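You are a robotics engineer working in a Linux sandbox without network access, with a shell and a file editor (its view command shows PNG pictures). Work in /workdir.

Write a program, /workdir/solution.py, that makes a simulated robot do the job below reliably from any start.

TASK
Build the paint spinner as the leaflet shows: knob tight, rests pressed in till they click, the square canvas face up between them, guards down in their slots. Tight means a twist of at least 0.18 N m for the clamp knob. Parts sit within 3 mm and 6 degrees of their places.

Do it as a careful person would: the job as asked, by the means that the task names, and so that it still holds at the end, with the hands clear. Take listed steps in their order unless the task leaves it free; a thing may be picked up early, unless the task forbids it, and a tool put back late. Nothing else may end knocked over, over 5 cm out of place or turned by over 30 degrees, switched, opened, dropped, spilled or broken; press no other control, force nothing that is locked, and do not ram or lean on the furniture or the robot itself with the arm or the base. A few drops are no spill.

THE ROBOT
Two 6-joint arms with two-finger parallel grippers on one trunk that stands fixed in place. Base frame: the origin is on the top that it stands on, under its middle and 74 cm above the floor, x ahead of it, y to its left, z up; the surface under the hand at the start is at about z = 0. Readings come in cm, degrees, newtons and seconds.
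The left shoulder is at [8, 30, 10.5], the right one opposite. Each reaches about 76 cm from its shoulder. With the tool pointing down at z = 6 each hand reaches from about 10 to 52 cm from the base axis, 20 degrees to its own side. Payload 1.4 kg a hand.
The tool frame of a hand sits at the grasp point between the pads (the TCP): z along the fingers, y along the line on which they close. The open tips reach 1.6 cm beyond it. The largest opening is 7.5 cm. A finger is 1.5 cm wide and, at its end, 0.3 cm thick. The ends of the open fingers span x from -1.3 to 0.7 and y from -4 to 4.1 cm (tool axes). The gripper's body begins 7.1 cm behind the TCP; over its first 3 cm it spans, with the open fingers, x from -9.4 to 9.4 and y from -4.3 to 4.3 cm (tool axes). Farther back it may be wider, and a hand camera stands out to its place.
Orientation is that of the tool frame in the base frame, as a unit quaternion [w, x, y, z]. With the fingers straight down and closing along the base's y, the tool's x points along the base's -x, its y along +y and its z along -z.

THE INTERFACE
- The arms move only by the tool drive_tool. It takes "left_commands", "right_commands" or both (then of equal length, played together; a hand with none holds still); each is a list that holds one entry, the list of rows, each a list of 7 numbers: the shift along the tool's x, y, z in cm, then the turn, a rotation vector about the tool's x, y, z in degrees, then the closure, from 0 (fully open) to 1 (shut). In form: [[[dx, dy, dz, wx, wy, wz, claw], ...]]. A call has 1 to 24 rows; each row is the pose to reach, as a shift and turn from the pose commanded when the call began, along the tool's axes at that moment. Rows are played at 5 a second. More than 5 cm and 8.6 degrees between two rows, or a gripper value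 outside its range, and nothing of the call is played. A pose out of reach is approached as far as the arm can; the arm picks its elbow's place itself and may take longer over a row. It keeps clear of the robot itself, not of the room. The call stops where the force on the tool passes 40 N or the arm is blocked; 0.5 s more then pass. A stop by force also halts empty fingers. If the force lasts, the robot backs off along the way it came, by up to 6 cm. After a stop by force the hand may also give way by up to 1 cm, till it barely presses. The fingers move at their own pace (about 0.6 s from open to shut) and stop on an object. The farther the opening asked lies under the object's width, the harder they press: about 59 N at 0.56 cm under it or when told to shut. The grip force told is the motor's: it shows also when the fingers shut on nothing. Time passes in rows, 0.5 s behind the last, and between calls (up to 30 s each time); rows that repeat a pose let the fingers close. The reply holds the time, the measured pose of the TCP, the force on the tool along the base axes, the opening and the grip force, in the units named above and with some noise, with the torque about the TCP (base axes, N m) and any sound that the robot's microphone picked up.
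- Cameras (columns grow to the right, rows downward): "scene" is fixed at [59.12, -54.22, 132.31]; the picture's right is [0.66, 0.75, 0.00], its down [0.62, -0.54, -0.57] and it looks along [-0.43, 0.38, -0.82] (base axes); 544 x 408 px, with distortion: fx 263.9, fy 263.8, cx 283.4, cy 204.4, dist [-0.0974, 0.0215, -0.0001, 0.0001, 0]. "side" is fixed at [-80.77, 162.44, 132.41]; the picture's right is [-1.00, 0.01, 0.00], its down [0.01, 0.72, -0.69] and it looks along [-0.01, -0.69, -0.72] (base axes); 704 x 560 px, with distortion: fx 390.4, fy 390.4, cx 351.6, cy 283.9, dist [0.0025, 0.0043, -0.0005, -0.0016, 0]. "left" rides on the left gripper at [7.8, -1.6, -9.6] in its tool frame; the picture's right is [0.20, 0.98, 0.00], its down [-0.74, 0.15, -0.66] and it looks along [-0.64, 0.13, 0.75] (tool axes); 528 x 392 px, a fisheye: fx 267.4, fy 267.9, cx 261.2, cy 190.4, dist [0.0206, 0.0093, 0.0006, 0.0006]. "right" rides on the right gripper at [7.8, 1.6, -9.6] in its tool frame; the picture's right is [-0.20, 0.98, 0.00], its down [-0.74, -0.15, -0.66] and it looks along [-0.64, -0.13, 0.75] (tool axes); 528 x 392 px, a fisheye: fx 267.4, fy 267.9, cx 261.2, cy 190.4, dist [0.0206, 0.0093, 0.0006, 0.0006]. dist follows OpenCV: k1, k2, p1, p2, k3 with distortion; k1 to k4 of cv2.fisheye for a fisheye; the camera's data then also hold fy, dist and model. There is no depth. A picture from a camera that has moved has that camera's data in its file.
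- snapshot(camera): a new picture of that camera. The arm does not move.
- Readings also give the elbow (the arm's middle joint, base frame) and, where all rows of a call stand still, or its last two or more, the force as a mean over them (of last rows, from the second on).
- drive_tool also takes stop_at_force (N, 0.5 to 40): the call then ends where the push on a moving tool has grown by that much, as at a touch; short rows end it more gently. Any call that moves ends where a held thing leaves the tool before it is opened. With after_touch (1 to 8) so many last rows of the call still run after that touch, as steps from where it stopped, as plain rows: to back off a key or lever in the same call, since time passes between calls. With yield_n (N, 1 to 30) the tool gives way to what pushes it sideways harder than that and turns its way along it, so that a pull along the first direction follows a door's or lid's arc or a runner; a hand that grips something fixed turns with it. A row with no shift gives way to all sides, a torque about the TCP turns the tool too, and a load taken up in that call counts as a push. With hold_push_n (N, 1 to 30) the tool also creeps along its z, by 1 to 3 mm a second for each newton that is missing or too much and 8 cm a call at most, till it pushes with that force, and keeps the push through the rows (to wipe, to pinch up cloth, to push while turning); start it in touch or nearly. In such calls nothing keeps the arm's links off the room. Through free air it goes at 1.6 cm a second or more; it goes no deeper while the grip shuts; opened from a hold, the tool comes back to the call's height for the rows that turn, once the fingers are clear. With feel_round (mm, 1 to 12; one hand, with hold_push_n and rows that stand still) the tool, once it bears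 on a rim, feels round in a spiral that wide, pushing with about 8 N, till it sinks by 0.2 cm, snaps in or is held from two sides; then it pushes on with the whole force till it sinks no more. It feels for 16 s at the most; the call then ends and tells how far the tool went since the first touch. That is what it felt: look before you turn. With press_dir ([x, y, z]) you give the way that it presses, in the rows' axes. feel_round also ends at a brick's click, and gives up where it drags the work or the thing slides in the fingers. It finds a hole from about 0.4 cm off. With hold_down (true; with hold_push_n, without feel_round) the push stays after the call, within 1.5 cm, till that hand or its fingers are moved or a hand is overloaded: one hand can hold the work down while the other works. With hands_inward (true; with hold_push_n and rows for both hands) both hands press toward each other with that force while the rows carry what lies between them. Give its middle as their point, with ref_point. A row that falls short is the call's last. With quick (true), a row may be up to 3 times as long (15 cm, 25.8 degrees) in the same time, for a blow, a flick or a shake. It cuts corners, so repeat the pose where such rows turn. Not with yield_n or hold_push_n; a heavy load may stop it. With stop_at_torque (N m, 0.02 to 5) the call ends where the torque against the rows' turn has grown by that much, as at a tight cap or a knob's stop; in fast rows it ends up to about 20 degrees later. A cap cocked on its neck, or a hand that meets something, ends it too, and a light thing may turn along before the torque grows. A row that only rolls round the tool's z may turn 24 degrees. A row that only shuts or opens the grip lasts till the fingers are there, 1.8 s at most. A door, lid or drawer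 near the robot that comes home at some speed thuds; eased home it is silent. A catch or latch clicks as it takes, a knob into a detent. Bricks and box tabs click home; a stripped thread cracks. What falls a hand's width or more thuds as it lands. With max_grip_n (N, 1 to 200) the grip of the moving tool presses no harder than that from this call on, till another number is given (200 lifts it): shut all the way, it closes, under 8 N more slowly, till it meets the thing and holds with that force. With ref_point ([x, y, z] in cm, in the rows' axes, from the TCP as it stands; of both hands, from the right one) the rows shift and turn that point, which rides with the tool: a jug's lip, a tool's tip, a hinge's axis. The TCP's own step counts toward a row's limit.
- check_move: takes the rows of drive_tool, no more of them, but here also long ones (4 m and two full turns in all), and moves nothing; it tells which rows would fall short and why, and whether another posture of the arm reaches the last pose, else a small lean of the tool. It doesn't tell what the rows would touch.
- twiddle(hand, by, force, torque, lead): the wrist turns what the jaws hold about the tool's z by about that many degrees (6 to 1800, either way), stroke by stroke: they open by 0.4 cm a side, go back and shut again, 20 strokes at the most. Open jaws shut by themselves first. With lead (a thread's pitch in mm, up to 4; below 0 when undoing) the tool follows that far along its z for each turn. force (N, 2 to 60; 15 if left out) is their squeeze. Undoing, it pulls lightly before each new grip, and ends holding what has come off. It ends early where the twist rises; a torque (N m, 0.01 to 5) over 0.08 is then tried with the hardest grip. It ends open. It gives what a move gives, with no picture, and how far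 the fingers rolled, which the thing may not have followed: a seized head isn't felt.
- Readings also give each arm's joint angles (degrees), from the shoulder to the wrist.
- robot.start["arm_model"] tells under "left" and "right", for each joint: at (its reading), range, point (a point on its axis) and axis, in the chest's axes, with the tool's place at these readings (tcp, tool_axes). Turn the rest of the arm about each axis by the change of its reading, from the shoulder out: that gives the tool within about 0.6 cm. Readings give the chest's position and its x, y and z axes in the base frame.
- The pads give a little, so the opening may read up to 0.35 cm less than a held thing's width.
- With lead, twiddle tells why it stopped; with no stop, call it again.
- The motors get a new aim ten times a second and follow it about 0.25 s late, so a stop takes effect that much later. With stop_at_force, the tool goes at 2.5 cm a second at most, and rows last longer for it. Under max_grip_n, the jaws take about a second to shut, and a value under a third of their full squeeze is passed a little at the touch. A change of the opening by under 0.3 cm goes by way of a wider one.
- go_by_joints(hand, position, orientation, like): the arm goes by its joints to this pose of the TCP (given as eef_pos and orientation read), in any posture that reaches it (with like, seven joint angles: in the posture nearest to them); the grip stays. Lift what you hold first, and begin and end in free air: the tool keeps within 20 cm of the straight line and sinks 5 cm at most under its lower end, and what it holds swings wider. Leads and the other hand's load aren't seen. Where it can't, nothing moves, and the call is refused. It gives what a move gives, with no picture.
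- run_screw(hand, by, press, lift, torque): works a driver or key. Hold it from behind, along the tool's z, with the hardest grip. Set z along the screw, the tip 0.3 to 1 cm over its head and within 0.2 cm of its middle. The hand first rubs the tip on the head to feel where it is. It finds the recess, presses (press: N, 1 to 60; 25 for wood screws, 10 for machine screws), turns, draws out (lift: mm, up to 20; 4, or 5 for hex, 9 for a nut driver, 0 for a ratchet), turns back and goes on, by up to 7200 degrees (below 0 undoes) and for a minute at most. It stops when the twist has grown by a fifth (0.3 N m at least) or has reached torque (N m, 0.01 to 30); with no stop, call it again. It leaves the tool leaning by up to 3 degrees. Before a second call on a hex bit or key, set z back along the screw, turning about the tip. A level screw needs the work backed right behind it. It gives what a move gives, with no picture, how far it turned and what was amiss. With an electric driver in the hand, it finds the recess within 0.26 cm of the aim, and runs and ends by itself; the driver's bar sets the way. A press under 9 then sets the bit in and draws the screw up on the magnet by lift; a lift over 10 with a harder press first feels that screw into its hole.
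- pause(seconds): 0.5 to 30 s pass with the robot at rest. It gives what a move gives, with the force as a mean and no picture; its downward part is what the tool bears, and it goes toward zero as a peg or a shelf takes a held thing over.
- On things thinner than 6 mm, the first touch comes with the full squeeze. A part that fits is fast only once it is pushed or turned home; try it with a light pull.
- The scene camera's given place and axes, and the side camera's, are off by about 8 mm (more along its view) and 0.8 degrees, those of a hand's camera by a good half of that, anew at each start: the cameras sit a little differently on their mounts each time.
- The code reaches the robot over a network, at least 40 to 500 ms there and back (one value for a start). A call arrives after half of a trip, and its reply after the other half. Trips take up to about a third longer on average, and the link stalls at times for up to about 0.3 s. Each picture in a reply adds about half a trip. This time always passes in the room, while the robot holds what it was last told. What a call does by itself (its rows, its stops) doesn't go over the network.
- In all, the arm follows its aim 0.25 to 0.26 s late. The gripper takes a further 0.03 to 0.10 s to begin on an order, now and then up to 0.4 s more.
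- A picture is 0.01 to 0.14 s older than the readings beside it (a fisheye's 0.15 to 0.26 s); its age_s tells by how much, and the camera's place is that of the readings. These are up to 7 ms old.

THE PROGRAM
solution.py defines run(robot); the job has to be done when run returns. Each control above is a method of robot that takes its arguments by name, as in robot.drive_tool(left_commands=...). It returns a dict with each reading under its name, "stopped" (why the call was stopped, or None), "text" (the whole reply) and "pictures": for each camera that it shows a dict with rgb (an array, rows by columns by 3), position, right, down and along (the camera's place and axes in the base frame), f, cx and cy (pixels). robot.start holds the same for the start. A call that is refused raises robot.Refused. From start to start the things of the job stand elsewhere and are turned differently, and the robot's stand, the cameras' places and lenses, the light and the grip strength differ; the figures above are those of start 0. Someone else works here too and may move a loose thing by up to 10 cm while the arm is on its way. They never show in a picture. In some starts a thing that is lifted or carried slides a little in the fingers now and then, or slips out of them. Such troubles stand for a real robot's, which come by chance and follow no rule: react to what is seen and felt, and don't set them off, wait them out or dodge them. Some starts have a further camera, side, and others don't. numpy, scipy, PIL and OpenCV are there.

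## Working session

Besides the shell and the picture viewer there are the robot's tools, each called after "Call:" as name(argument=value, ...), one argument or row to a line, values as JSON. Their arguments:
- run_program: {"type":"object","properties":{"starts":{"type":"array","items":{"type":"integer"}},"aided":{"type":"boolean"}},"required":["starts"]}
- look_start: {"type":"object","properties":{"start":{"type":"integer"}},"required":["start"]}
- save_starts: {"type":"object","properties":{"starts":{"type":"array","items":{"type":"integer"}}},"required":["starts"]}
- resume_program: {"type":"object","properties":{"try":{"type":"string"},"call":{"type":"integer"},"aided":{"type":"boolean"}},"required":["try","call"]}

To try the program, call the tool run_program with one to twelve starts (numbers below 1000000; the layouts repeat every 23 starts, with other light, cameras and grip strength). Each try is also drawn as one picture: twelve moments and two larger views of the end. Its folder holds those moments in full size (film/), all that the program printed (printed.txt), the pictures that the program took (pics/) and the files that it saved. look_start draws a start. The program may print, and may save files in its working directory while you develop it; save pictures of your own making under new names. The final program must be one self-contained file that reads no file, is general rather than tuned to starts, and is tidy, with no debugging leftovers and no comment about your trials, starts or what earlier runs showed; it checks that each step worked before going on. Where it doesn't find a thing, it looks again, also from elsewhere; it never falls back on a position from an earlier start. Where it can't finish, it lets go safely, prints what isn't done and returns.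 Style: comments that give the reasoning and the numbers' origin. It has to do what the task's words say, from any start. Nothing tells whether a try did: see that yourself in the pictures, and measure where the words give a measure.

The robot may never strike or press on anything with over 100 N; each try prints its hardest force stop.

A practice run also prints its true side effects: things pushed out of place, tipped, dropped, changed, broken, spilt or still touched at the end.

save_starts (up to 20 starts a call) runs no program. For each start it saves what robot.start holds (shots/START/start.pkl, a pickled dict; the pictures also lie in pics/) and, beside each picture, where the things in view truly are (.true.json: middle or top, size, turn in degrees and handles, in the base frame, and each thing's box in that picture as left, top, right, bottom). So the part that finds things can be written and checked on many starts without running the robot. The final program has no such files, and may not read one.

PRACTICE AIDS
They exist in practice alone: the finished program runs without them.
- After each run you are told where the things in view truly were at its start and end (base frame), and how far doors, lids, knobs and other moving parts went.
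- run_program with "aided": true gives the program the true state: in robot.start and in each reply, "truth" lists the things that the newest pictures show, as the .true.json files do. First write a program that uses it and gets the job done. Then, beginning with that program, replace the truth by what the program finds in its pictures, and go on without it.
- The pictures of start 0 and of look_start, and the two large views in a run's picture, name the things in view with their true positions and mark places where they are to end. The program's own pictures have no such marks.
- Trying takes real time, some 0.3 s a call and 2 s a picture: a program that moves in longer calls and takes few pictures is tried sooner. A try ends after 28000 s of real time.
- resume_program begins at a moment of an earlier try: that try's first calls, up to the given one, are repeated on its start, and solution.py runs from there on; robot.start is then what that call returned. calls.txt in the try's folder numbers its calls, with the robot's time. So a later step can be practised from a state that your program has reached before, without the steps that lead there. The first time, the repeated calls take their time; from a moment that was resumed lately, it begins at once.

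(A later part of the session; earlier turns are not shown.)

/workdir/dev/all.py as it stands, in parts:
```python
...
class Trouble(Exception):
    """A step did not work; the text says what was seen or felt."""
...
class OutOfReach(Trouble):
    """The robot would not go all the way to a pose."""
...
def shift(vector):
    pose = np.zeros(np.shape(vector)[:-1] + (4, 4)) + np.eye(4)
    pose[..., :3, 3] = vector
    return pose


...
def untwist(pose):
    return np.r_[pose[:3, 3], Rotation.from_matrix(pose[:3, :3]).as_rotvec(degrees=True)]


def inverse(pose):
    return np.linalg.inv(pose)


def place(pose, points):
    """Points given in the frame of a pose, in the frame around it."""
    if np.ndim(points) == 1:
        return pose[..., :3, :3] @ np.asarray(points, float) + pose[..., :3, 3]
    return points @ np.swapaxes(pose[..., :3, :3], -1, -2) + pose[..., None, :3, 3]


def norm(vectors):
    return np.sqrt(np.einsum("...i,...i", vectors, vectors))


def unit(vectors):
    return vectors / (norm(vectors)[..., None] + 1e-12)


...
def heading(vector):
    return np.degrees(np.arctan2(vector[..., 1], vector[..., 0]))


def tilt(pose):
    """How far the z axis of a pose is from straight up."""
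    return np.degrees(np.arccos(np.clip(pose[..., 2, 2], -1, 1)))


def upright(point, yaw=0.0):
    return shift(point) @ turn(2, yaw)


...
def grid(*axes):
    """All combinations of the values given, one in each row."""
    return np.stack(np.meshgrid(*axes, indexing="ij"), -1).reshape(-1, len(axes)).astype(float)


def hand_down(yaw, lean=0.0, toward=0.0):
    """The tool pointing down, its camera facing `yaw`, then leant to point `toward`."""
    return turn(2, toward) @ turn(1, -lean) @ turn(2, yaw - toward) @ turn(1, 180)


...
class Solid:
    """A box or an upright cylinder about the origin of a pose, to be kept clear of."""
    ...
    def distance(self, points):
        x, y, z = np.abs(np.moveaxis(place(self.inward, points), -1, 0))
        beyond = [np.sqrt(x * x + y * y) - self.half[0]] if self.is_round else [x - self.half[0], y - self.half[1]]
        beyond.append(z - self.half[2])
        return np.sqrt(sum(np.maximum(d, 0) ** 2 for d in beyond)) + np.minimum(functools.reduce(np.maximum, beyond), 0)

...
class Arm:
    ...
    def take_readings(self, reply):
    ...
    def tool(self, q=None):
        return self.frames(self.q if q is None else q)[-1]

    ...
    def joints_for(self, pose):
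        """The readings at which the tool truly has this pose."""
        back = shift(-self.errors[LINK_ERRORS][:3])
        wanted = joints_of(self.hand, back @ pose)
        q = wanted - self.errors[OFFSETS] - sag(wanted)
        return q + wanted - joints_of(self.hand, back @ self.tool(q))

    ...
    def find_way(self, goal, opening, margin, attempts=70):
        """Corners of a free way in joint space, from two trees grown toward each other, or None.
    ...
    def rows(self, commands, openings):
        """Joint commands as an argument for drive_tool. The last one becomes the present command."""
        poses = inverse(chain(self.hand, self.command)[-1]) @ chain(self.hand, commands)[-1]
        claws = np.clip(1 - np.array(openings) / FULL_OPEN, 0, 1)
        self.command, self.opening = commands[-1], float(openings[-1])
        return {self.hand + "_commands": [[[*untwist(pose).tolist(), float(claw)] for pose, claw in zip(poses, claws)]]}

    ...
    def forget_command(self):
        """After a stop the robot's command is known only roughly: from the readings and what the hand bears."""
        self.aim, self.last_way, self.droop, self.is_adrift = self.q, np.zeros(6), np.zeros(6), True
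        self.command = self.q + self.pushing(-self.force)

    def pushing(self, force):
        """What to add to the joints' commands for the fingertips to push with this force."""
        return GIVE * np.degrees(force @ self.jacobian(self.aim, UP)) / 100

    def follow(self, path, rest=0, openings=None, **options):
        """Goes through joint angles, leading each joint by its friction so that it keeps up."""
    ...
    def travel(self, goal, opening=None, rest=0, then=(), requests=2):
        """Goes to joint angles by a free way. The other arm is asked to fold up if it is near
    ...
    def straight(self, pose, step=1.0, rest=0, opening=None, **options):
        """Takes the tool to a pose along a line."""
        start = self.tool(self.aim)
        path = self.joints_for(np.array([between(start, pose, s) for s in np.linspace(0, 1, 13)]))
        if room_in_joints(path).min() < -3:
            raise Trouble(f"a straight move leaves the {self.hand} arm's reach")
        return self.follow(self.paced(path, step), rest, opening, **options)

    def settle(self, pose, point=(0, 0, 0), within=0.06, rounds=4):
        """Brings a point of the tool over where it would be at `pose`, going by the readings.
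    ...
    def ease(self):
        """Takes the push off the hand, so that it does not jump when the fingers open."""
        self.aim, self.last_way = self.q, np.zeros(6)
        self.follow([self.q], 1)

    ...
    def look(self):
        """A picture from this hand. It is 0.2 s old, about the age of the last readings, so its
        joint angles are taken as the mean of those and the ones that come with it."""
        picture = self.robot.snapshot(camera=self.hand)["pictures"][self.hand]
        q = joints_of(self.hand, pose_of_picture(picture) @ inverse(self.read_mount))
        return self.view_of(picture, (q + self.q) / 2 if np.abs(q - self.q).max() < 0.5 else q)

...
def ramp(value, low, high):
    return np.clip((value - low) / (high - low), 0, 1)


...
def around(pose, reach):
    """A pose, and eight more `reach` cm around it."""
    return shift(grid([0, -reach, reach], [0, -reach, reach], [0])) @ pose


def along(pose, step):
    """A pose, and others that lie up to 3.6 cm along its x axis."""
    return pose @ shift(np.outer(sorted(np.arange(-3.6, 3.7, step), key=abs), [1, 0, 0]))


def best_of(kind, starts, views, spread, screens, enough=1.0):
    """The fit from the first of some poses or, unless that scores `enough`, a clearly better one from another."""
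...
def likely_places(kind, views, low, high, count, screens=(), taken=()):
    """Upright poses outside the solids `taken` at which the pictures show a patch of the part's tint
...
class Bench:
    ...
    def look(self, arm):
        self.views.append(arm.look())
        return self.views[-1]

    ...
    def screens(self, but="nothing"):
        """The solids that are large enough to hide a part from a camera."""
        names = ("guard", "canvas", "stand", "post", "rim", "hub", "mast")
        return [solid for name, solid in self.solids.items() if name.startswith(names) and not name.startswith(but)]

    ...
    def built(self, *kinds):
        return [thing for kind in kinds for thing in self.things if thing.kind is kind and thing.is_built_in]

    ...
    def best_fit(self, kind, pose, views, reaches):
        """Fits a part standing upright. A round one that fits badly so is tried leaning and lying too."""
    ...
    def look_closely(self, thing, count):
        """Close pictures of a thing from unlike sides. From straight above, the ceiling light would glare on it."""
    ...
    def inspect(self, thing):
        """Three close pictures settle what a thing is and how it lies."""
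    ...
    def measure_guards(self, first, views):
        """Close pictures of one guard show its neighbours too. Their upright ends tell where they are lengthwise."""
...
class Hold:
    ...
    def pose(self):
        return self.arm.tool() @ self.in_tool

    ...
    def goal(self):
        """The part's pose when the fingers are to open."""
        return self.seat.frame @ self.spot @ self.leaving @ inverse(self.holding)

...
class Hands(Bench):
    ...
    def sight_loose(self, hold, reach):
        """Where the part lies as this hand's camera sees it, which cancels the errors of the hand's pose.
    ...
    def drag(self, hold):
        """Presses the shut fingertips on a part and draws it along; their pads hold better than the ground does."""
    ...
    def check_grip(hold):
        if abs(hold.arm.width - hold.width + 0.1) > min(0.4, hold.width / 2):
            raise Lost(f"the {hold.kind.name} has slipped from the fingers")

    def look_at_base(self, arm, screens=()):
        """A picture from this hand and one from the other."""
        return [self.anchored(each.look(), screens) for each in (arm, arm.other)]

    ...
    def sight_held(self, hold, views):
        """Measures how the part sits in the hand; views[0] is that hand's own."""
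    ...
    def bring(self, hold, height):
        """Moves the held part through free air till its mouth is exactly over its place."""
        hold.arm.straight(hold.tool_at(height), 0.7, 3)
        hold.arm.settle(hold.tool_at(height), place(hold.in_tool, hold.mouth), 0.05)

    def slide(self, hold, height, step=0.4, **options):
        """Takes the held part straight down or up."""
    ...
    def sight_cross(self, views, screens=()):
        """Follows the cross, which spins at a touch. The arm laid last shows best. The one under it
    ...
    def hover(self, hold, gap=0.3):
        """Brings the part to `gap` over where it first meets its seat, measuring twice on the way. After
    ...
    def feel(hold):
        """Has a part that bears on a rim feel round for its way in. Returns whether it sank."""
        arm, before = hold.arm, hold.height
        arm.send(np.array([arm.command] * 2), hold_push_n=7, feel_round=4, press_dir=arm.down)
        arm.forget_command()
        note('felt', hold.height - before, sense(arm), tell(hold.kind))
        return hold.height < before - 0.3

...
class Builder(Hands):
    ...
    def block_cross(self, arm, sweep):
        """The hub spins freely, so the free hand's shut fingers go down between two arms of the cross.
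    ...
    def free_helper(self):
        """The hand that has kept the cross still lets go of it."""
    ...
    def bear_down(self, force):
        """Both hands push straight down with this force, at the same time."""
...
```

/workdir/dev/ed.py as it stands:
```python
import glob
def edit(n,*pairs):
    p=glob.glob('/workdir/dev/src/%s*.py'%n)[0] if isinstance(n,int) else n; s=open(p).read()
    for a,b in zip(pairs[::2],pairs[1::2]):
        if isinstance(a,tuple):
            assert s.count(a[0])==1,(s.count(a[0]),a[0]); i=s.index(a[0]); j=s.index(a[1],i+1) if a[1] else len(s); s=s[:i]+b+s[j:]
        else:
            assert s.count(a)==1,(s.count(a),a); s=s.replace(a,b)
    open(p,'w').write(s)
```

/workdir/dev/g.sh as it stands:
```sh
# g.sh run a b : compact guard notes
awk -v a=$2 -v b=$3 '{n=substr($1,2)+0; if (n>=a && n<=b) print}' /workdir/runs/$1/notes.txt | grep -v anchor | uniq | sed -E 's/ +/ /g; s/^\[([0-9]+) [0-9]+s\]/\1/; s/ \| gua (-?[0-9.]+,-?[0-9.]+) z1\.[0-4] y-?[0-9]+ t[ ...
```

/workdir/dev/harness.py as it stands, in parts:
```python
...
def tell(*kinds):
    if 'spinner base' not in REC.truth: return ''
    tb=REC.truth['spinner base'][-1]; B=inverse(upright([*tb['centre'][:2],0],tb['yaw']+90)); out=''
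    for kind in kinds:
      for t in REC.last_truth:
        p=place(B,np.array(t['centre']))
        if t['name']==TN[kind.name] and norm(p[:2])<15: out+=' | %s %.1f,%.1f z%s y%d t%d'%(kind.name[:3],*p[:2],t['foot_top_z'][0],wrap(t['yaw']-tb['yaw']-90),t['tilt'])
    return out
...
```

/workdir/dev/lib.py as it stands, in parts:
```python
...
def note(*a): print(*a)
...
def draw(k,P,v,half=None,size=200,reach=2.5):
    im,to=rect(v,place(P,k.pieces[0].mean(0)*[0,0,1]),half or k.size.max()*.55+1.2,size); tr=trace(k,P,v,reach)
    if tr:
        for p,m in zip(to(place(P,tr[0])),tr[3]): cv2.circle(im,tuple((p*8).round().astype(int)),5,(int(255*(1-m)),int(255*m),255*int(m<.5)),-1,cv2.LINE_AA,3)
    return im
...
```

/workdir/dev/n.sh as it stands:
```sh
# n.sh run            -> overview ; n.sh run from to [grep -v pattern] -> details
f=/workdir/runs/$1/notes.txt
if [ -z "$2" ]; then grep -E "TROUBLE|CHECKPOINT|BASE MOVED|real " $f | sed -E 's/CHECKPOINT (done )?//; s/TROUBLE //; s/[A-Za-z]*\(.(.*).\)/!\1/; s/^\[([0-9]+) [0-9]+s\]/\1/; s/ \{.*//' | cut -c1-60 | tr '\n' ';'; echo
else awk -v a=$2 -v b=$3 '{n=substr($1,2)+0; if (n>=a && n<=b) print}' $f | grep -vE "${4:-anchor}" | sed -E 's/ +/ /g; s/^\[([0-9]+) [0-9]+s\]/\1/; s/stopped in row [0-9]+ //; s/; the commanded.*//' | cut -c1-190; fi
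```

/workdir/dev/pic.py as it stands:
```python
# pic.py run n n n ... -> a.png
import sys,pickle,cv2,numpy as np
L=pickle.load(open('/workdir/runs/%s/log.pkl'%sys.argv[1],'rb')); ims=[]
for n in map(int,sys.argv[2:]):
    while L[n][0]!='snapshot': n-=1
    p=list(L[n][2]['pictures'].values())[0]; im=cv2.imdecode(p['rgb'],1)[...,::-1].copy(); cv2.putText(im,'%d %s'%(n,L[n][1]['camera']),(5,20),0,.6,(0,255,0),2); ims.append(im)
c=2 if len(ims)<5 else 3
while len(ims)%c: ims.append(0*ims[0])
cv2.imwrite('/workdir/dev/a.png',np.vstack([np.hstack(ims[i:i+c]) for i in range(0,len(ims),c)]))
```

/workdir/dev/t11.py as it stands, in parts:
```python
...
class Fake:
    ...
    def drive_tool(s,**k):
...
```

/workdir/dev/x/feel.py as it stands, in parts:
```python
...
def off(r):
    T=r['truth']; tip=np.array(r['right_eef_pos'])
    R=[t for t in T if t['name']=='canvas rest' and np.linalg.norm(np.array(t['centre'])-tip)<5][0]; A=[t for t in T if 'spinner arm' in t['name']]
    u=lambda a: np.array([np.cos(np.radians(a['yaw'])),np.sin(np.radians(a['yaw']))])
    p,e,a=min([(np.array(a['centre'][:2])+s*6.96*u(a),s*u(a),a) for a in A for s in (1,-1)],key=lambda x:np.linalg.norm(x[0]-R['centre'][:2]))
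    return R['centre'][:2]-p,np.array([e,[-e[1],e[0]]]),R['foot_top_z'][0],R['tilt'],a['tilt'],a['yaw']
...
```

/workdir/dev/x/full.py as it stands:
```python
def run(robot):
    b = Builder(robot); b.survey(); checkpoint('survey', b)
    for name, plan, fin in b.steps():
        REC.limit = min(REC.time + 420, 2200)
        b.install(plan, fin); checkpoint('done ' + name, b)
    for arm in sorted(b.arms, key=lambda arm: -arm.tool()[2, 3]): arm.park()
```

```bash
cd /workdir/dev && grep -h 'confirm guard' ../runs/025_start{102,104,107,92}/notes.txt ../runs/024_start70/notes.txt | cut -c1-170; sh n.sh 025_start99 600 900 | grep -E 'guard' | cut -c1-150 | head -24
```

```text
[692 1569s] confirm guard 101 0.52 (0.06 12.02 1.19 t0.6 y-0.5)  | gua -0.1,11.7 z1.3 y0 t0
[727 1642s] confirm guard 100 0.59 (-12.00 -0.17 1.71 t1.5 y-90.3)  | gua -11.6,0.1 z1.3 y-90 t0 | gua -0.1,11.7 z1.3 y0 t0
[769 1729s] confirm guard 102 0.65 (0.03 -11.75 1.37 t0.5 y-0.2)  | gua -11.6,0.1 z1.3 y-90 t0 | gua -0.1,11.7 z1.3 y0 t0 | gua 0.1,-11.8 z1.3 y0 t0
[807 1803s] confirm guard 103 0.34 (12.38 0.11 0.75 t3.3 y-88.5)  | gua -11.6,0.1 z1.3 y-90 t0 | gua -0.1,11.7 z1.3 y0 t0 | gua 0.1,-11.8 z1.3 y0 t0 | gua 13.2,-0.4 z0.0 
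[811 1814s] confirm guard 103 0.42 (11.69 0.68 1.32 t1.4 y-90.5)  | gua -11.6,0.1 z1.3 y-90 t0 | gua -0.1,11.7 z1.3 y0 t0 | gua 0.1,-11.8 z1.3 y0 t0 | gua 13.2,-0.4 z0.0 
[788 1741s] confirm guard 103 0.54 (-0.33 11.50 1.09 t1.3 y-0.1)  | gua 0.1,11.7 z1.3 y0 t0
[829 1824s] confirm guard 101 0.56 (-11.80 0.07 1.42 t1.3 y-89.9)  | gua 0.1,11.7 z1.3 y0 t0 | gua -11.6,0.2 z1.3 y-90 t0
[866 1897s] confirm guard 102 0.66 (0.00 -11.65 1.32 t0.5 y-0.1)  | gua 0.1,11.7 z1.3 y0 t0 | gua -11.6,0.2 z1.3 y-90 t0 | gua 0.0,-11.6 z1.3 y0 t0
[939 2052s] confirm guard 133 0.48 (11.58 0.35 1.35 t0.7 y89.3)  | gua 0.1,11.7 z1.3 y0 t0 | gua -11.6,0.2 z1.3 y-90 t0 | gua 0.0,-11.6 z1.3 y0 t0 | gua 11.8,0.0 z1.3 y90
[650 1468s] confirm guard 100 0.6 (-11.88 0.11 1.38 t0.9 y-89.8)  | gua -11.7,0.0 z1.3 y-90 t0
[690 1548s] confirm guard 101 0.68 (0.06 11.84 1.19 t0.1 y-0.2)  | gua 0.1,11.7 z1.3 y0 t0 | gua -11.7,0.0 z1.3 y-90 t0
[761 1697s] confirm guard 103 0.53 (0.03 -11.81 1.50 t0.6 y-0.9)  | gua 0.0,11.8 z1.3 y0 t0 | gua -11.7,0.0 z1.3 y-90 t0 | gua 0.2,-11.7 z1.3 y0 t0
[880 1924s] confirm guard 102 0.38 (11.78 0.12 1.12 t0.2 y-89.7)  | gua -0.2,11.8 z1.3 y0 t0 | gua -11.7,0.0 z1.3 y-90 t0 | gua 11.7,0.1 z1.3 y-90 t0 | gua 0.2,-11.7 z1.3
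[893 2071s] confirm guard 103 0.56 (-11.74 -0.15 1.40 t1.3 y-90.1)  | gua -11.6,-0.2 z1.3 y-90 t1
[684 1430s] confirm guard 103 0.65 (-11.64 0.06 1.35 t0.4 y-90.3)  | gua -11.6,0.1 z1.3 y-90 t0
[719 1493s] confirm guard 102 0.53 (-0.18 11.58 1.34 t0.4 y-0.1)  | gua -11.6,0.1 z1.3 y-90 t0 | gua 0.0,11.7 z1.3 y0 t0
[781 1601s] confirm guard 101 0.47 (-0.27 -11.62 1.69 t0.8 y-0.1)  | gua -11.6,0.1 z1.3 y-90 t0 | gua 0.0,11.7 z1.3 y0 t0 | gua 0.1,-11.8 z1.3 y0 t1
[819 1666s] confirm guard 100 0.53 (11.95 0.16 1.18 t0.6 y-89.3)  | gua -11.6,0.1 z1.3 y-90 t0 | gua 0.0,11.7 z1.3 y0 t0 | gua 11.8,0.1 z1.3 y-90 t0 | gua 0.1,-11.6 z1.3 
658 guards (4, 5, 6) (2, 1, 3) 3
658 == guard 100 right 0.62 [ 0.59 0. -0.81] [-0.41 0. 12.02] 2.6 (0.00 -11.80 1.30 t0.0 y-0.0)
663 sight guard 0.65 [-0.1 -0.09 -0.06]
667 sight guard 0.59 [ 0.12 -0.2 0.07]
670 sight guard 0.57 [ 0.02 -0.05 -0.1 ]
677 held guard 0.33 [-1.56 0.2 -0.39 -0.1 -0.97 0.34] (-2.00 -11.59 9.76 t0.6 y0.0) | gua -0.2,-11.8 z9.2 y-1 t1
684 held guard 0.48 [ 1.76 0.01 -0.31 0.01 2.51 -0.45] (1.94 -11.78 8.19 t2.7 y-0.5) | gua 2.1,-12.0 z7.8 y-1 t2
692 held guard 0.51 [-0.69 -0.01 0.06 0.44 3.32 -0.01] (-0.10 -11.51 6.24 t2.5 y0.4) | gua -0.0,-11.7 z5.9 y0 t2
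695 held guard 0.53 [-0.1 -0.08 -0.04 0.36 0.83 0.2 ] (-0.16 -11.61 4.40 t1.4 y0.4) | gua -0.2,-11.7 z4.3 y0 t1
702 confirm guard 100 0.53 (-0.03 -11.50 1.38 t1.2 y-0.2) | gua -0.0,-11.7 z1.3 y0 t0
702 CHECKPOINT done guard 1
702 guards (4, 5, 3) (2, 1, 3) 2
702 == guard 101 left 0.89 [ 0.67 0. -0.74] [-2. 0. 11.96] 2.6 (-11.80 0.00 1.30 t0.0 y-90.0)
704 sight guard 0.65 [ 0.69 0.46 -0.29]
708 sight guard 0.69 [-1.78 -0.08 0.04]
712 sight guard 0.63 [-0.13 0. 0.02]
716 sight guard 0.66 [-3.56 -0.11 0.09]
```

```bash
cd /workdir/dev && grep -E 'guard' ../runs/025_start99/notes.txt | head -12 | cut -c1-150; sh n.sh 025_start99 640 660 | cut -c1-150| tail -6;  sh n.sh 025_start104 866 905 | grep -v anchor | cut -c1-150 | head -24
```

```text
[95 251s] guard 0.84* 0.96* 0.93* 0.96*
[103 272s] measure guard 103 0.25 [ 0.79  0.14 -0.03  0.45  0.33  0.11]
[103 272s] measure guard 101 0.52 [ 0.11  0.   -0.04 -0.98  0.49  0.28]
[103 272s] measure guard 102 0.56 [1.11 0.42 0.   1.45 0.21 0.75]
[103 272s] measure guard 100 0.43 [ 0.71 -0.07  0.02  0.34 -0.06  0.05]
[658 1507s] guards (4, 5, 6) (2, 1, 3) 3
[658 1507s] == guard 100 right 0.62 [ 0.59  0.   -0.81] [-0.41  0.   12.02] 2.6 (0.00 -11.80 1.30 t0.0 y-0.0)
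[663 1528s] sight guard 0.65 [-0.1  -0.09 -0.06]
[667 1535s] sight guard 0.59 [ 0.12 -0.2   0.07]
[670 1540s] sight guard 0.57 [ 0.02 -0.05 -0.1 ]
[677 1556s] held guard 0.33 [-1.56  0.2  -0.39 -0.1  -0.97  0.34] (-2.00 -11.59 9.76 t0.6 y0.0)  | gua -0.2,-11.8 z9.2 y-1 t1
[684 1568s] held guard 0.48 [ 1.76  0.01 -0.31  0.01  2.51 -0.45] (1.94 -11.78 8.19 t2.7 y-0.5)  | gua 2.1,-12.0 z7.8 y-1 t2
646 held canvas 0.43 [-0.07 -0.19 -0.12 0.57 0.89 0.67] (0.16 -0.19 11.43 t3.4 y55.4) | can -0.1,0.1 z11.2 y-35 t2
652 slide -0.15 (-0.11 -0.09 9.46 t2.9 y54.9) F0,-1,2 M-0.03 w1.75 | can -0.3,0.2 z9.3 y-36 t2
658 confirm canvas 104 0.56 (0.06 -0.55 9.09 t3.5 y54.0) | can -0.3,0.1 z9.3 y-36 t1
658 CHECKPOINT done canvas
658 guards (4, 5, 6) (2, 1, 3) 3
658 == guard 100 right 0.62 [ 0.59 0. -0.81] [-0.41 0. 12.02] 2.6 (0.00 -11.80 1.30 t0.0 y-0.0)
866 confirm guard 102 0.66 (0.00 -11.65 1.32 t0.5 y-0.1) | gua 0.1,11.7 z1.3 y0 t0 | gua -11.6,0.2 z1.3 y-90 t0 | gua 0.0,-11.6 z1.3 y0 t0
866 CHECKPOINT done guard 3
866 guards (4, 1, 2, 3) (0, 1, 2, 3) 1
866 == guard 100 left 4.72 [ 0.95 0. -0.31] [-3.44 0. 11.42] 2.6 (11.80 -0.00 1.30 t0.0 y-90.0)
870 sight guard 0.54 [ 0.07 -0.23 0.06]
874 sight guard 0.5 [ 0.3 0.08 -0.24]
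878 sight guard 0.5 [ 0. -0.09 -0.21]
882 sight guard 0.2 [ 0.01 -0.14 0.06]
882 TROUBLE Lost('the guard is no longer where it was')
893 guard 0.90*
901 measure guard 133 0.37 [ 0.2 0.6 0. 3.34 -0.12 0.09]
901 guards (1, 2, 3, 7) (1, 2, 3, 0) 1
901 == guard 133 right 7.74 [ 0.87 0. -0.5 ] [-3.52 0. 11.68] 2.6 (11.80 -0.00 1.30 t0.0 y90.0)
905 sight guard 0.64 [0.1 0.04 0.22]
```

```bash
cd /workdir/dev && python3 pic.py 025_start99 704 708 712 716
```

```text
(no output)
```

View /workdir/dev/a.png

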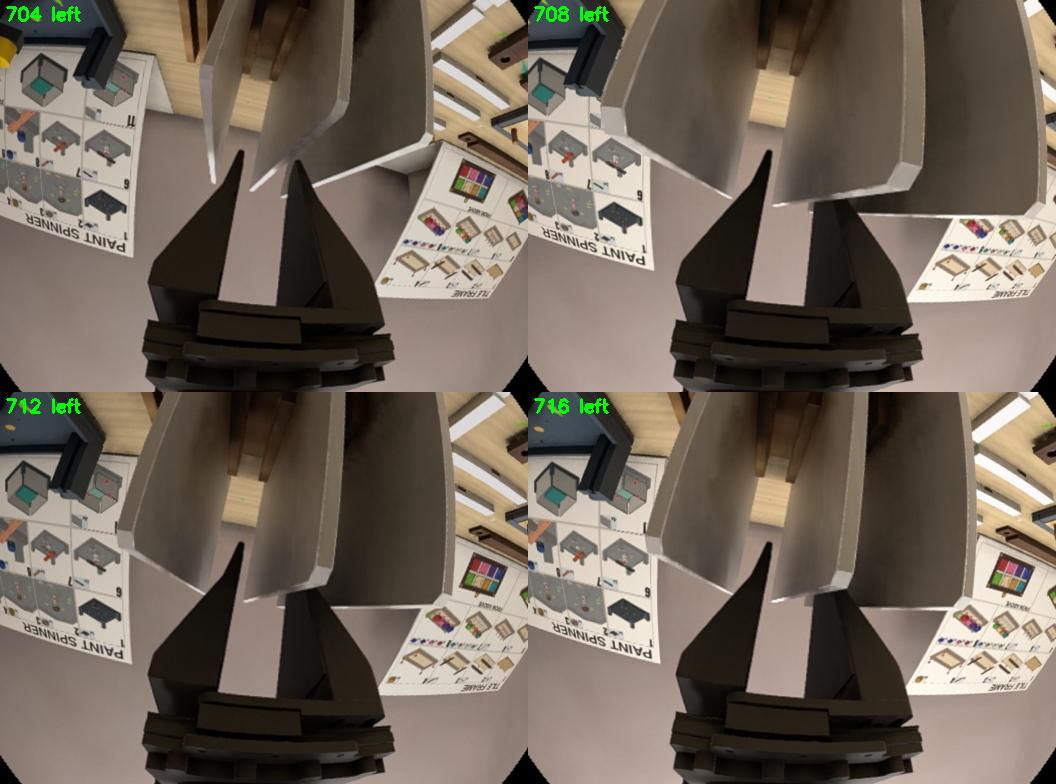

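```bash
cd /workdir/dev && cat > e1.py <<'EOF'
from ed import edit
edit(20,
"self.is_busy = self.is_adrift = self.heard_click = False","self.is_busy = self.heard_click = False",
"""        self.command = self.aim = self.q
        self.last_way = np.zeros(6)
        self.droop = np.zeros(6)
""","""        self.forget_command()
""",
("            self.take_readings(self.robot.drive_tool(**self.rows(part,",'                if "left the tool"'),
'''            stopped = self.drive(**self.rows(part, openings[first:first + 20]), **options)
            if stopped:
''',
'''                    raise OutOfReach(f"the {self.hand} arm falls short of a pose")
        return False
''','''                    raise OutOfReach(f"the {self.hand} arm falls short of a pose")
        if "hold_push_n" in options:
            self.forget_command(-self.force)
        return False

    def drive(self, **arguments):
        """One call of drive_tool. Returns why it was stopped, which sets the commands of both arms to their readings."""
        reply = self.robot.drive_tool(**arguments)
        for arm in (self, self.other):
            arm.take_readings(reply)
            if reply["stopped"]:
                arm.forget_command()
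        return reply["stopped"]
''',
"self.take_readings(self.robot.drive_tool(**self.rows(self.command + np.outer([1, 1], np.nan_to_num(step)), [self.opening] * 2)))",
"self.drive(**self.rows(self.command + np.outer([1, 1], np.nan_to_num(step)), [self.opening] * 2))",
("    def forget_command","    def pushing"),
'''    def forget_command(self, push=0 * UP):
        """Where the robot has changed the command by itself, it is known only from the readings and the hand's push."""
        self.aim, self.last_way = self.q, np.zeros(6)
        self.command = self.q + self.pushing(push)

    def accept_position(self):
        """In free air only friction parts the command from the readings, so later moves can start from those."""
        self.aim, self.command = self.q, self.q + FRICTION * self.last_way

''',
'''        commands = []
        for q in path:''','''        if np.isnan(path).any():
            raise OutOfReach(f"a move leaves the {self.hand} arm's reach")
        commands = []
        for q in path:''',
"q + self.droop + FRICTION","q + FRICTION",
'''        if self.is_adrift:
            self.accept_position()
        if self.other.gap_to''','''        if np.isnan(goal).any():
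            raise OutOfReach(f"a pose is out of the {self.hand} arm's reach")
        if self.other.gap_to''',
'''            way = self.find_way(goal, opening, margin, attempts)
''','''            self.accept_position()
            way = self.find_way(goal, opening, margin, attempts)
''',
'''                self.accept_position()
                self.caution''','''                self.caution''',
'''        self.follow(rows, rest, opening)
''','''        self.follow(rows, rest, opening)
        self.accept_position()
''',
'''            raise Trouble(f"a straight move''','''            raise OutOfReach(f"a straight move''',
"within=0.06, rounds=4):","rounds=2):",
'''        The three big joints stick and jump on small steps, so the wrist does the last 4 mm."""''',
'''        The three big joints stick and jump by a millimetre, so the wrist does the last 4 mm."""''',
"< within and","< 0.1 and",
('    def accept_position(self):\n        """In free air, puts','    def ease'),"")
edit(20,"def settle(self, pose, point=(0, 0, 0), rounds=2):","def settle(self, pose, point):",
"""        point = np.array(point, float)
        for _ in range(rounds):""","""        for _ in range(3):""")
edit(50,
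'''        names = ("guard", "canvas", "stand", "post", "rim", "hub", "mast")
''','''        cross = [thing.name for thing in self.built(BLACK_ARM, ORANGE_ARM) if " arm" not in but]
        names = ("guard", "canvas", "stand", "post", "rim", "hub", "mast", *cross)
''',
'''        taken = [self.solids[thing.name] for thing in self.things if thing.kind.tint == kind.tint]
        taken += [Solid(shift(point), [1.2, 1.2, 1], True) for other, point in self.mistaken if other is kind]
''','''        taken = self.solids_like(kind) + [Solid(shift(point), [1.2, 1.2, 1], True) for other, point in self.mistaken if other is kind]
''',
'''    def recognise(self, kind, least''','''    def solids_like(self, kind):
        return [self.solids[thing.name] for thing in self.things if thing.kind.tint == kind.tint]

    def recognise(self, kind, least''',
'''            arm.travel(q[best], 0.5, 3)
            views.append(self.look(arm))
''','''            with contextlib.suppress(OutOfReach):
                arm.travel(q[best], 0.5, 3)
                views.append(self.look(arm))
''',
("    def inspect(self","        self.put(thing, pose if thing.is_sure"),
'''    def inspect(self, thing, is_last_resort=False):
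        """Three close pictures settle what a thing is and how it lies."""
        kind, views = thing.kind, self.look_closely(thing, 3)
        if kind is GUARD:
            return self.measure_guards(thing, views)
        self.put(thing, None)
        middle, reach, reaches = thing.middle[:2], 4 + kind.size[0] / 2, (12, 8, 5, 3, 2)
        fits = [self.best_fit(kind, upright([*middle, 0], heading(thing.pose[:3, 0])), views, reaches)]
        if fits[0][1] < 0.7:
            fits += [self.best_fit(kind, start, views, reaches) for start in likely_places(
                kind, views, middle - reach, middle + reach, 1, self.screens(kind.name), self.solids_like(kind))]
        pose, thing.score = max(fits, key=lambda fit: fit[1])
        # Yellow parts have look-alikes: each other, and brass nuts of other kits. A bearing shows no red from its side.
        thing.is_sure = thing.score > {"yellow": 0.56, "red": 0.33 if is_last_resort else 0.5}.get(kind.tint, 0.42)
''',
("            pose, score = best_of(GUARD_FACE, along","    def look_again"),
'''            pose, score = best_of(GUARD_FACE, along(guard.pose, 0.9, 4), views, [1, 0.3, 0.05, 1.5, 0.5, 2], self.screens(guard.name))
            note('measure', guard.name, score, untwist(inverse(guard.pose) @ pose))
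            guard.is_sure = score > 0.3 or guard is first and guard.score > 0.75
            self.put(guard, pose if score > 0.3 else guard.pose)
        if not first.is_sure:
            self.put(first, None)

''',
"                    self.inspect(thing)\n","                    self.inspect(thing, search > 2)\n")
edit(40,("def along(pose","def best_of"),'''def along(pose, step, count):
    """A pose, and others that lie up to `count` steps along its x axis."""
    return pose @ shift(np.outer(sorted(range(-count, count + 1), key=abs), [step, 0, 0]))


''')
edit(50,"along(pose, 1.2) if","along(pose, 1.2, 3) if")
edit(60,
"along(start, 1.2)[","along(start, 1.2, 3)[",
("        starts = np.vstack([around(hold.source, reach)]","        pose, score = best_of(kind, starts, [view]"),
'''        starts = around(hold.source, reach)
        # Once the fingers are round a guard, its end is too near the camera to tell where it is lengthwise.
        if kind is GUARD_FACE and reach > 0.4:
            starts = np.vstack([starts, along(hold.source, 0.6, 3)])
''',
'''        arm.accept_position()
        self.sight_loose(hold, 0.5)''','''        self.sight_loose(hold, 0.5)''',
"arm.settle(tool, UP, 0.1, 2)","arm.settle(tool, UP)",
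'''"""Presses the shut fingertips on a part and draws it along; their pads hold better than the ground does."""''',
'''"""Presses the corner of the shut fingertips on a part and draws it along."""''',
'''        arm.forget_command()
        self.put(hold.thing, shift(hold.way_out)''','''        self.put(hold.thing, shift(hold.way_out)''',
", place(hold.in_tool, hold.mouth), 0.05)",", place(hold.in_tool, hold.mouth))",
'''        self.check_grip(hold)
        arm.accept_position()
''','''        self.check_grip(hold)
''',
'''    def feel(hold):
        """Has a part that bears on a rim feel round for its way in. Returns whether it sank."""''',
'''    def feel(hold, width=4):
        """Has a part that bears on a rim feel round for its way in. Returns whether it sank."""''',
'''feel_round=4, press_dir=arm.down)
        arm.forget_command()
''','''feel_round=width, press_dir=arm.down)
''',
"def fit_built(self, thing, pose, views, screens, reach=0.45):","def fit_built(self, thing, pose, views, screens, reach=0.45, may_tip=True):",
'''*([0.04, 0.3, 0.3] if " arm" in kind.name else [0.2, 1, 1])''','''*([0.2, 1, 1] if may_tip else [0.04, 0.3, 0.3])''',
"views, screens, 0 if angle else 0.45)","views, screens, 0 if angle else 0.45, False)",
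"self.fit_built(lower, square, views, screens, 0)","self.fit_built(lower, square, views, screens, 0, False)")
edit(70,
'''                if not hold.seat:
                    self.drag(hold)
''','''                if not (hold.seat and hold.seat.is_final):
                    # The pictures at hand would go on showing the part where it was.
                    self.views = []
                if not hold.seat:
                    self.drag(hold)
''',
"            except Trouble as trouble:\n                note('TROUBLE', repr(trouble))","            except MISHAPS as trouble:\n                note('TROUBLE', repr(trouble), '' if isinstance(trouble, Trouble) else _tb.format_exc())",
'''        for thing in self.things:
            if thing.kind is hold.kind and norm(thing.pose[:3, 3] - hold.source[:3, 3]) < 1:
                thing.bad_grasps = hold.thing.bad_grasps + [hold.source @ hold.taking]''',
'''        # A part may slip from a good grasp too, so that counts only half against it.
        for thing in self.things:
            if thing.kind is hold.kind and norm(thing.pose[:3, 3] - hold.source[:3, 3]) < 1:
                thing.bad_grasps = hold.thing.bad_grasps + [hold.source @ hold.taking] * (1 if is_lost else 2)''',
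("        above = thing.middle + np.outer","        series = np.stack([tools, tools @ shift(-3 * UP), *("),
'''        above = thing.middle + np.outer(np.arange(0, 5, 0.05), UP)
        tip = above[self.solids[thing.name].distance(above) < 0.4][-1]
        if tilt(thing.pose) < 55:
            tip = place(thing.pose, 2 * thing.kind.middle) + 0.3 * UP
        # Flat tips slide off. With the hand leant, their front corner is lowest and hooks into the part's bore.
        yaws = draw(-180, 180, 3000)
        tools = shift(tip) @ hand_down(yaws, draw(12, 60, 3000), yaws + draw(-50, 50, 3000)) @ shift([-0.45, 0, -1.55])
''',
"+ 8 * (1 + tools[:, 2, 2]) for arm in self.arms])","+ 16 * (1 + tools[:, 2, :3] @ unit(np.array([1, 0, 2])))\n                          for arm in self.arms])",
"[7, 0, ARM_Z - 0.1])","[7, 0, ARM_Z + 0.45])",
"inward + draw(-50, 50, count)) @ shift(-1.5 * UP)","inward + draw(-50, 50, count)) @ shift(-0.7 * UP)",
'''        arm.travel(q[good[best], 2], 0.1)
        arm.is_busy = True
        arm.straight(tools[good[best]], 1.2, 2)
''','''        arm.travel(q[good[best], 2], 0.1, 2)
        arm.is_busy = True
        arm.straight(tools[good[best]], 1.2, 2)
        arm.settle(tools[good[best]], UP)
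''',
'''        self.block_cross(arm.other, arm.joints_for(np.vstack([first[::3], stroke[::3], stroke[-1:]])))
        arm.load, turned, is_down = NO_LOAD, 0, False
        while turned < 4500:
''','''        sweep = arm.joints_for(np.vstack([first[::3], stroke[::3], stroke[-1:]]))
        self.block_cross(arm.other, sweep)
        arm.load, turned, overdue, is_down = NO_LOAD, 0, 3200, False
        while turned < 7000:
            if turned > overdue:
                # The cross must have got past the other hand.
                overdue += 900
                self.free_helper()
                self.sight_cross(self.look_at_base(arm), self.arms)
                self.block_cross(arm.other, sweep)
''',
"        if arm.is_adrift:\n            arm.ease()\n","        if arm.reply[\"stopped\"]:\n",
'''[arm.joints_for(tool())])
        arm.accept_position()
''','''[arm.joints_for(tool())])
''',
"arm.settle(tool(), UP, 0.12, 2)","arm.settle(tool(), UP)",
("            goal = arm.aim + arm.droop","        note('bear'"),
'''            goal = arm.aim + FRICTION * arm.last_way + arm.pushing(-force * UP)
            rows.update(arm.rows(np.linspace(arm.command, goal, 5)[[1, 2, 3, 4, 4, 4]], [0] * 6))
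        self.right.drive(**rows)
''',
("    def press_in","    # Canvas and guards"),
'''    def sight_peg(self, hold):
        """One camera cannot tell how far from it the rest is, except while the peg stands on the arm:
        then it is where its line of sight meets the arm's top. Returns the level way of that line."""
        carrier, view = hold.seat.carrier, hold.arm.look()
        self.sight_held(hold, [view])
        seen, score = self.fit_built(carrier, carrier.pose, [view], [hold.arm, hold.solid])
        eye, peg, middle = place(inverse(seen), np.array([view.eye, place(hold.pose, hold.mouth), place(hold.pose, REST.middle)]))
        peg += (middle - eye) * (carrier.kind.size[2] - peg[2]) / (middle - eye)[2]
        error = place(carrier.pose, peg) - place(hold.pose, hold.mouth)
        note('peg', score, peg, error, tell(carrier.kind, REST))
        if score > 0.3 and norm(error) < 1.5:
            hold.in_tool = inverse(hold.arm.tool()) @ shift(error) @ hold.pose
        return unit((hold.pose[:3, 3] - view.eye) * [1, 1, 0])

    def press_in(self, hold):
        """Feels the peg into its hole and presses till it clicks, while the other hand balances the cross.
        Feeling makes up for 2.5 mm. If the peg misses again and again, it is aimed short or long."""
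        arm = hold.arm
        self.hover(hold)
        arm.heard_click = False
        for aside in (0, 0, 0.3, -0.3, 0, 0.45, -0.45, 0, 0):
            self.slide(hold, hold.seat.depth - 0.1)
            self.bear_down(7)
            is_in = arm.heard_click or self.feel(hold, 8) or arm.reply["stopped"]
            for force in (13, 19, 25) if is_in else ():
                self.bear_down(force)
                if arm.heard_click:
                    return self.bear_down(0)
            self.check_grip(hold)
            self.bear_down(5)
            ahead = self.sight_peg(hold)
            self.bear_down(0)
            arm.straight(shift(UP) @ arm.tool(arm.aim), 0.5, 2)
            arm.accept_position()
            hold.in_tool = inverse(arm.tool()) @ shift(aside * ahead) @ hold.pose
            self.bring(hold, hold.seat.depth + 0.55)
        raise Trouble("the rest does not click")

''',
'''        is circled on it. The wrist takes up half of those 9 mm, at under 3 N, which leaves the base standing."""''',
'''        is circled on it, by 9 mm along and 6 mm across. The wrist takes up half of that, at under 3 N, which leaves
        the base standing."""''',
'''[1, 0, 0]) * radii[:, None]
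''','''[1, 0, 0]) * np.outer(radii, [1, 0.65, 0]) @ hold.goal[:3, :3].T
''',
'''                    if tilt(hold.pose) > 3.5:''','''                    corners = place(inverse(hold.goal) @ hold.pose, GUARD_CORNERS)
                    if tilt(hold.pose) > 3.5 or np.abs(corners[:, 1]).max() > 0.75:''',
"place(hold.in_tool, grid([-10.8, 10.8], [0], [0]))","place(hold.in_tool, GUARD_CORNERS)",
"    except (Trouble, robot.Refused) as trouble:\n        print(f\"Stopped","    except (*MISHAPS, robot.Refused) as trouble:\n        print(f\"Stopped")
edit(60,"total += 5 * ramp(norm((at - tool)","total += 2.5 * ramp(norm((at - tool)")
edit(40,'''BOARD = Kind''','''GUARD_CORNERS = grid([-10.8, 10.8], [0], [0])
BOARD = Kind''')
edit(10,'''    """The robot would not go all the way to a pose."""

''','''    """The robot would not go all the way to a pose."""


# A search among random postures that comes up empty raises ValueError; a new try may do better.
MISHAPS = (Trouble, ValueError)

''')
EOF
python3 e1.py && grep -n "droop\|adrift\|settle(" src/*.py; sh g.sh 025_start102 775 807 | cut -c1-170 | head -30
```

```text
src/20_arm.py:329:    def settle(self, pose, point):
src/60_hands.py:220:            arm.settle(tool, UP)
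src/60_hands.py:343:        hold.arm.settle(hold.tool_at(height), place(hold.in_tool, hold.mouth))
src/70_build.py:220:        arm.settle(tools[good[best]], UP)
src/70_build.py:320:        arm.settle(tool(), UP)
776 sight guard 0.47 [-0.03 -0.02 0. ]
777 gripped 0.34 [-0.16 0. -0.04 -0. -0.29 -0. ]
783 held guard 0.64 [-0.13 -0.07 0.25 0.15 -0.15 0.15] (12.66 0.60 11.36 t2.6 y-89.0) | gua 12.5,0.9 z11.0 y-89 t2
790 held guard 0.6 [-0.02 -0.05 -0.22 -0.03 0.46 0.06] (11.95 0.00 8.06 t0.7 y-90.1) | gua 12.0,0.0 z7.9 y-90 t1
793 slide 5.55 (11.73 -0.26 7.20 t1.0 y-89.7) F5,1,1 | gua 11.8,-0.2 z7.0 y-90 t1
793 lag [0.25 0.46] F5,1,1 
794 lag [0.14 0.29] F7,0,1 
795 slide 4.75 (12.80 -0.40 6.30 t2.2 y-90.2) F7,1,0 | gua 12.8,-0.1 z6.2 y-90 t2
795 lag [0.17 0.33] F7,1,0 
797 held guard 0.47 [-0.06 0.01 -0.03 -0.15 -0.2 -0.04] (12.82 -0.35 6.25 t2.1 y-90.3) | gua 12.8,-0.2 z6.2 y-90 t2
798 lag [0.14 0.34] F7,0,0 
800 held guard 0.6 [-0.23 0.04 -0.32 0.05 0.33 0.13] (13.12 -0.28 4.70 t2.3 y-90.3) | gua 12.8,-0.2 z4.7 y-90 t3
801 lag [0.5 0.65] F7,0,0 
802 slide -0.25 (13.30 -0.52 1.57 t3.1 y-90.4) F5,0,0 | gua 13.0,-0.5 z1.6 y-90 t3
807 confirm guard 103 0.34 (12.38 0.11 0.75 t3.3 y-88.5) | gua 13.2,-0.4 z0.0 y-90 t6
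```

```bash
cd /workdir/dev && cat > e1.py <<'EOF'
from ed import edit
edit(70,
'''    def bear_down(self, force):
        """Both hands push straight down with this force, at the same time."""
        rows = {}
        for arm in self.arms:
''','''    def bear_down(self, force, has_sunk=False):
        """Both hands push straight down with this force, at the same time."""
        rows = {}
        for arm in self.arms:
            arm.aim = arm.q if has_sunk else arm.aim
''',
'''                self.bear_down(force)
                if arm.heard_click:
                    return self.bear_down(0)''','''                self.bear_down(force, True)
                if arm.heard_click:
                    return self.bear_down(0, True)''',
"for force in (13, 19, 25) if","for force in (11, 17, 23) if",
"if turned > overdue:","if turned > overdue and not arm.reply[\"stopped\"]:")
edit(60,'''    for lean in leans:
        tool = hand_down(0, lean)''','''    # The less the tool leans, the more steeply its camera looks on a rest, and the better it tells its place.
    best_lean, leeway = {REST: (-6, 22), GUARD: (6, 45)}.get(kind, (6, 22))
    for lean in leans:
        tool = hand_down(0, lean)''',
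"((lean - 6) / (45 if kind is GUARD else 22)) ** 2","((lean - best_lean) / leeway) ** 2")
EOF
python3 e1.py; sed -i 's/REC.time + 420, 2200/REC.time + 600, 2700/' x/full.py; cat t11.py | cut -c1-220; cat two.sh
```

```text
# whole job on a kinematic stand-in from true layouts: tests planning only. usage: t11.py part(0/1) [list]
import sys,json; sys.path.insert(0,'dev')
import lib
from lib import *
class Fake:
    Refused=ZeroDivisionError
    def __init__(s,n):
        s.start=pickle.load(open(f'shots/{n}/start.pkl','rb')); s.r={k:v for k,v in s.start.items() if k!='pictures'}; s.r['text']='click'
        s.T={h:chain(h,Arm(s,h,{}).q)[-1] for h in SIDE}; s.minw={h:0 for h in SIDE}; s.strokes=0; s.calls=0
    def drive_tool(s,**k):
        s.r['stopped']=None; s.calls+=1
        for h in SIDE:
            if h+'_commands' in k:
                r=np.array(k[h+'_commands'][0][-1]); s.T[h]=s.T[h]@twist(r[:6]); q=joints_of(h,s.T[h]); g=-SIDE[h]
                s.r.update({h+'_joint angles':[g*q[0],q[1],0,q[2],q[3],90+g*q[4],g*q[5]],h+'_eef_pos':s.T[h][:3,3],h+'_grip_width':max(s.minw[h],7.5*(1-r[6]))}); s.r['time']+=len(k[h+'_commands'][0])/5+.8
                s.r[h+'_wrist_torque']=[0,0,.5*(s.strokes>3)]
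        if 'stop_at_torque' in k:
            s.strokes+=1
            if s.strokes>3: s.r['stopped']='torque'
        return dict(s.r)
class B(Builder):
    first={SPACER:shift([18,-8,0]),BEARING:shift([18,-8,0])}
    def sight_loose(s,h,r): s.robot.minw[h.arm.hand]=h.width-.1; s.robot.r['time']+=.5
    def look_at_base(s,*a): s.robot.r['time']+=1.5; return []
    def aim(s,*a): s.robot.r['time']+=1.5
    def sight_cross(s,*a): pass
    def fit_built(s,t,p,*a): return p,1
    def look_again(s,*a): pass
    def find(s,k):
        if not s.loose(k): t=Thing(k,s.first[k],1); s.put(t,t.pose)
        t=min(s.loose(k),key=lambda t:tilt(t.pose))
        if t.times_moved and tilt(t.pose)<50: s.put(t,shift(s.ground_under(t.middle)*k.is_round*UP)@flattened(t.pose))
        0; s.first=dict(s.first); s.first[k]=t.pose; return t
    def grip_cross(s,arm,*a): s.robot.minw[arm.hand]=2.7; super().grip_cross(arm,*a)
    def free_helper(s):
        super().free_helper(); s.robot.minw={h:0 for h in SIDE}
    def feel(s,h): return True
def scene(s):
    r=Fake(s); b=B(r); T={}
    for f in glob.glob(f'shots/{s}/**/*.true.json',recursive=True):
        J=json.load(open(f))
        for t in (J if isinstance(J,list) else [v for v in J.values() if isinstance(v,list)][0]):
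            if t not in T.setdefault(t['name'],[]) and all(u['centre']!=t['centre'] for u in T[t['name']]): T[t['name']].append(t)
    t=T['spinner base'][0]; b.base=upright([*t['centre'][:2],0],t['yaw']+90); b.add_base(); b.set_wall(min(b.wall_y,b.base[1,3]-49))
    b.raise_hands()
    del b.solids['unseen']; b.solids['leaflets']=Solid.spanning([0,b.wall_y+20,-1],[25,b.wall_y+66,32],shift([b.base[0,3]+15,0,0])@turn(1,25))
    b.solids["clutter"] = Solid.spanning([-200, -200, -50], [200, 200, 2.2])
    for k in KINDS:
        for t in T.get(TN.get(k.name,'spinner parts board'),[]):
            th=Thing(k,true_pose({'W':np.eye(4)},k,t),1); th.tilt=t['tilt']; b.put(th,th.pose)
            if t['tilt']>8 and k.is_round:
                y=TILT.get((s%23,k.name)); print(s,k.name,t) if y is None else b.put(th,upright(t['centre'],y)@turn(1,min(t['tilt'],180-t['tilt']))@shift(-k.middle))
    b.add_supports(); b.narrow_view={}
    for arm in b.arms:
        b.narrow_view[arm] = View(r.start["pictures"][arm.hand], arm, arm.q); b.narrow_view[arm].clear = b.narrow_view[arm].clear_of_hand(0.5)
    return b
OUT=[]; TILT={(9,'knob'):5,(13,'bearing'):-159,(1,'spacer'):179,(2,'knob'):0,(3,'bearing'):10,(8,'bearing'):-179,(13,'spacer'):15}
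class REC: last_truth=[]
lib.REC=REC
def nt(*a):
    if a[0]=='==': OUT.append('%s%.0f'%(a[2][0],a[3])+'D'*(a[-1] is None))
    elif a[0]=='TROUBLE': OUT.append('!'+a[1][9:-2])
    elif a[0]=='guards' and min(a[1])>3: OUT.append(''.join('FLNR....'[i] for i in a[2])+str(a[3]))
    elif a[0]=='steady': OUT.append("(%d,%d)"%(a[1],a[3]))
lib.note=nt; lib.rel=lib.tell=lib.sense=lambda *a:''
if __name__=='__main__':
  S=eval(sys.argv[2]) if len(sys.argv)>2 else range(23)
  for s in list(S)[int(sys.argv[1])::2]:
    b=scene(s); OUT.clear(); T0=time.time()
    steps=b.steps(); import os
    if os.environ.get('G'):
        steps=steps[12:]
        for t in list(b.things):
            if t.kind not in (GUARD,BOARD): b.put(t,None)
        c=Thing(CANVAS,None,1); c.is_built_in=True; b.put(c,b.base@upright(CANVAS_Z*UP,20))
    for name,plan,fin in steps[:int(os.environ.get('N',99))]:
        OUT.append(name.split()[-1 if 'bear' in name else 0][:3].upper()); t0=time.time()
        try: b.install(plan,fin)
        except Exception as e:
            import traceback; OUT.append('FAILED '+(repr(e) if isinstance(e,Trouble) else traceback.format_exc()[-700:])); break
        if time.time()-t0>15: OUT.append('[%ds]'%(time.time()-t0))
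    print(s,*OUT,'| cpu',round(time.time()-T0),'sim',round(b.robot.r['time']),flush=True)
export OMP_NUM_THREADS=1 OPENBLAS_NUM_THREADS=1; python3 $1 0 $2 > /tmp/a 2>&1 & python3 $1 1 $2 > /tmp/b 2>&1; wait; cat /tmp/a /tmp/b
```

```bash
cd /workdir && time sh dev/two.sh dev/t11.py '[11,13,21,2]'
```

```text
11 BEA r3 SPA r0 BEA r0 HUB r1 BLA r0 ORA r0 KNO r0 RES (1,-45) r0 RES (1,-90) r0 RES (1,-90) r0 RES (1,-90) r0 CAN r4 GUA LNFR12 r0 GUA l2 GUA l7 GUA r0 | cpu 53 sim 1489
21 BEA r0 SPA r0 BEA r0 HUB r0 BLA r0D r1 [16s] ORA r0 KNO r0 RES (1,0) r0 RES (1,60) r0 RES (1,90) r0 RES (1,90) r0 CAN r3 GUA NLFR9 r0 GUA l1 GUA l5 GUA r1 | cpu 74 sim 1509
13 BEA r0 SPA r2 r0 BEA r0 HUB r0 BLA r0 ORA r0 KNO r0 RES (1,0) r0 RES (1,75) r0 RES (1,75) r0 RES (1,90) r0 CAN r3 GUA FNLR9 r1 GUA l1 GUA l5 GUA r1 | cpu 75 sim 1426
2 BEA r2 SPA r0 BEA r5 HUB r1 BLA r3 ORA r0 KNO r4 r0 RES (1,0) r0 RES (1,75) r0 RES (1,90) r0 RES (1,90) r0 CAN r4 GUA NLFR9 r0 GUA l1 GUA l5 GUA r1 | cpu 72 sim 1455
real	2m28.545s
user	4m27.559s
sys	0m5.173s
```

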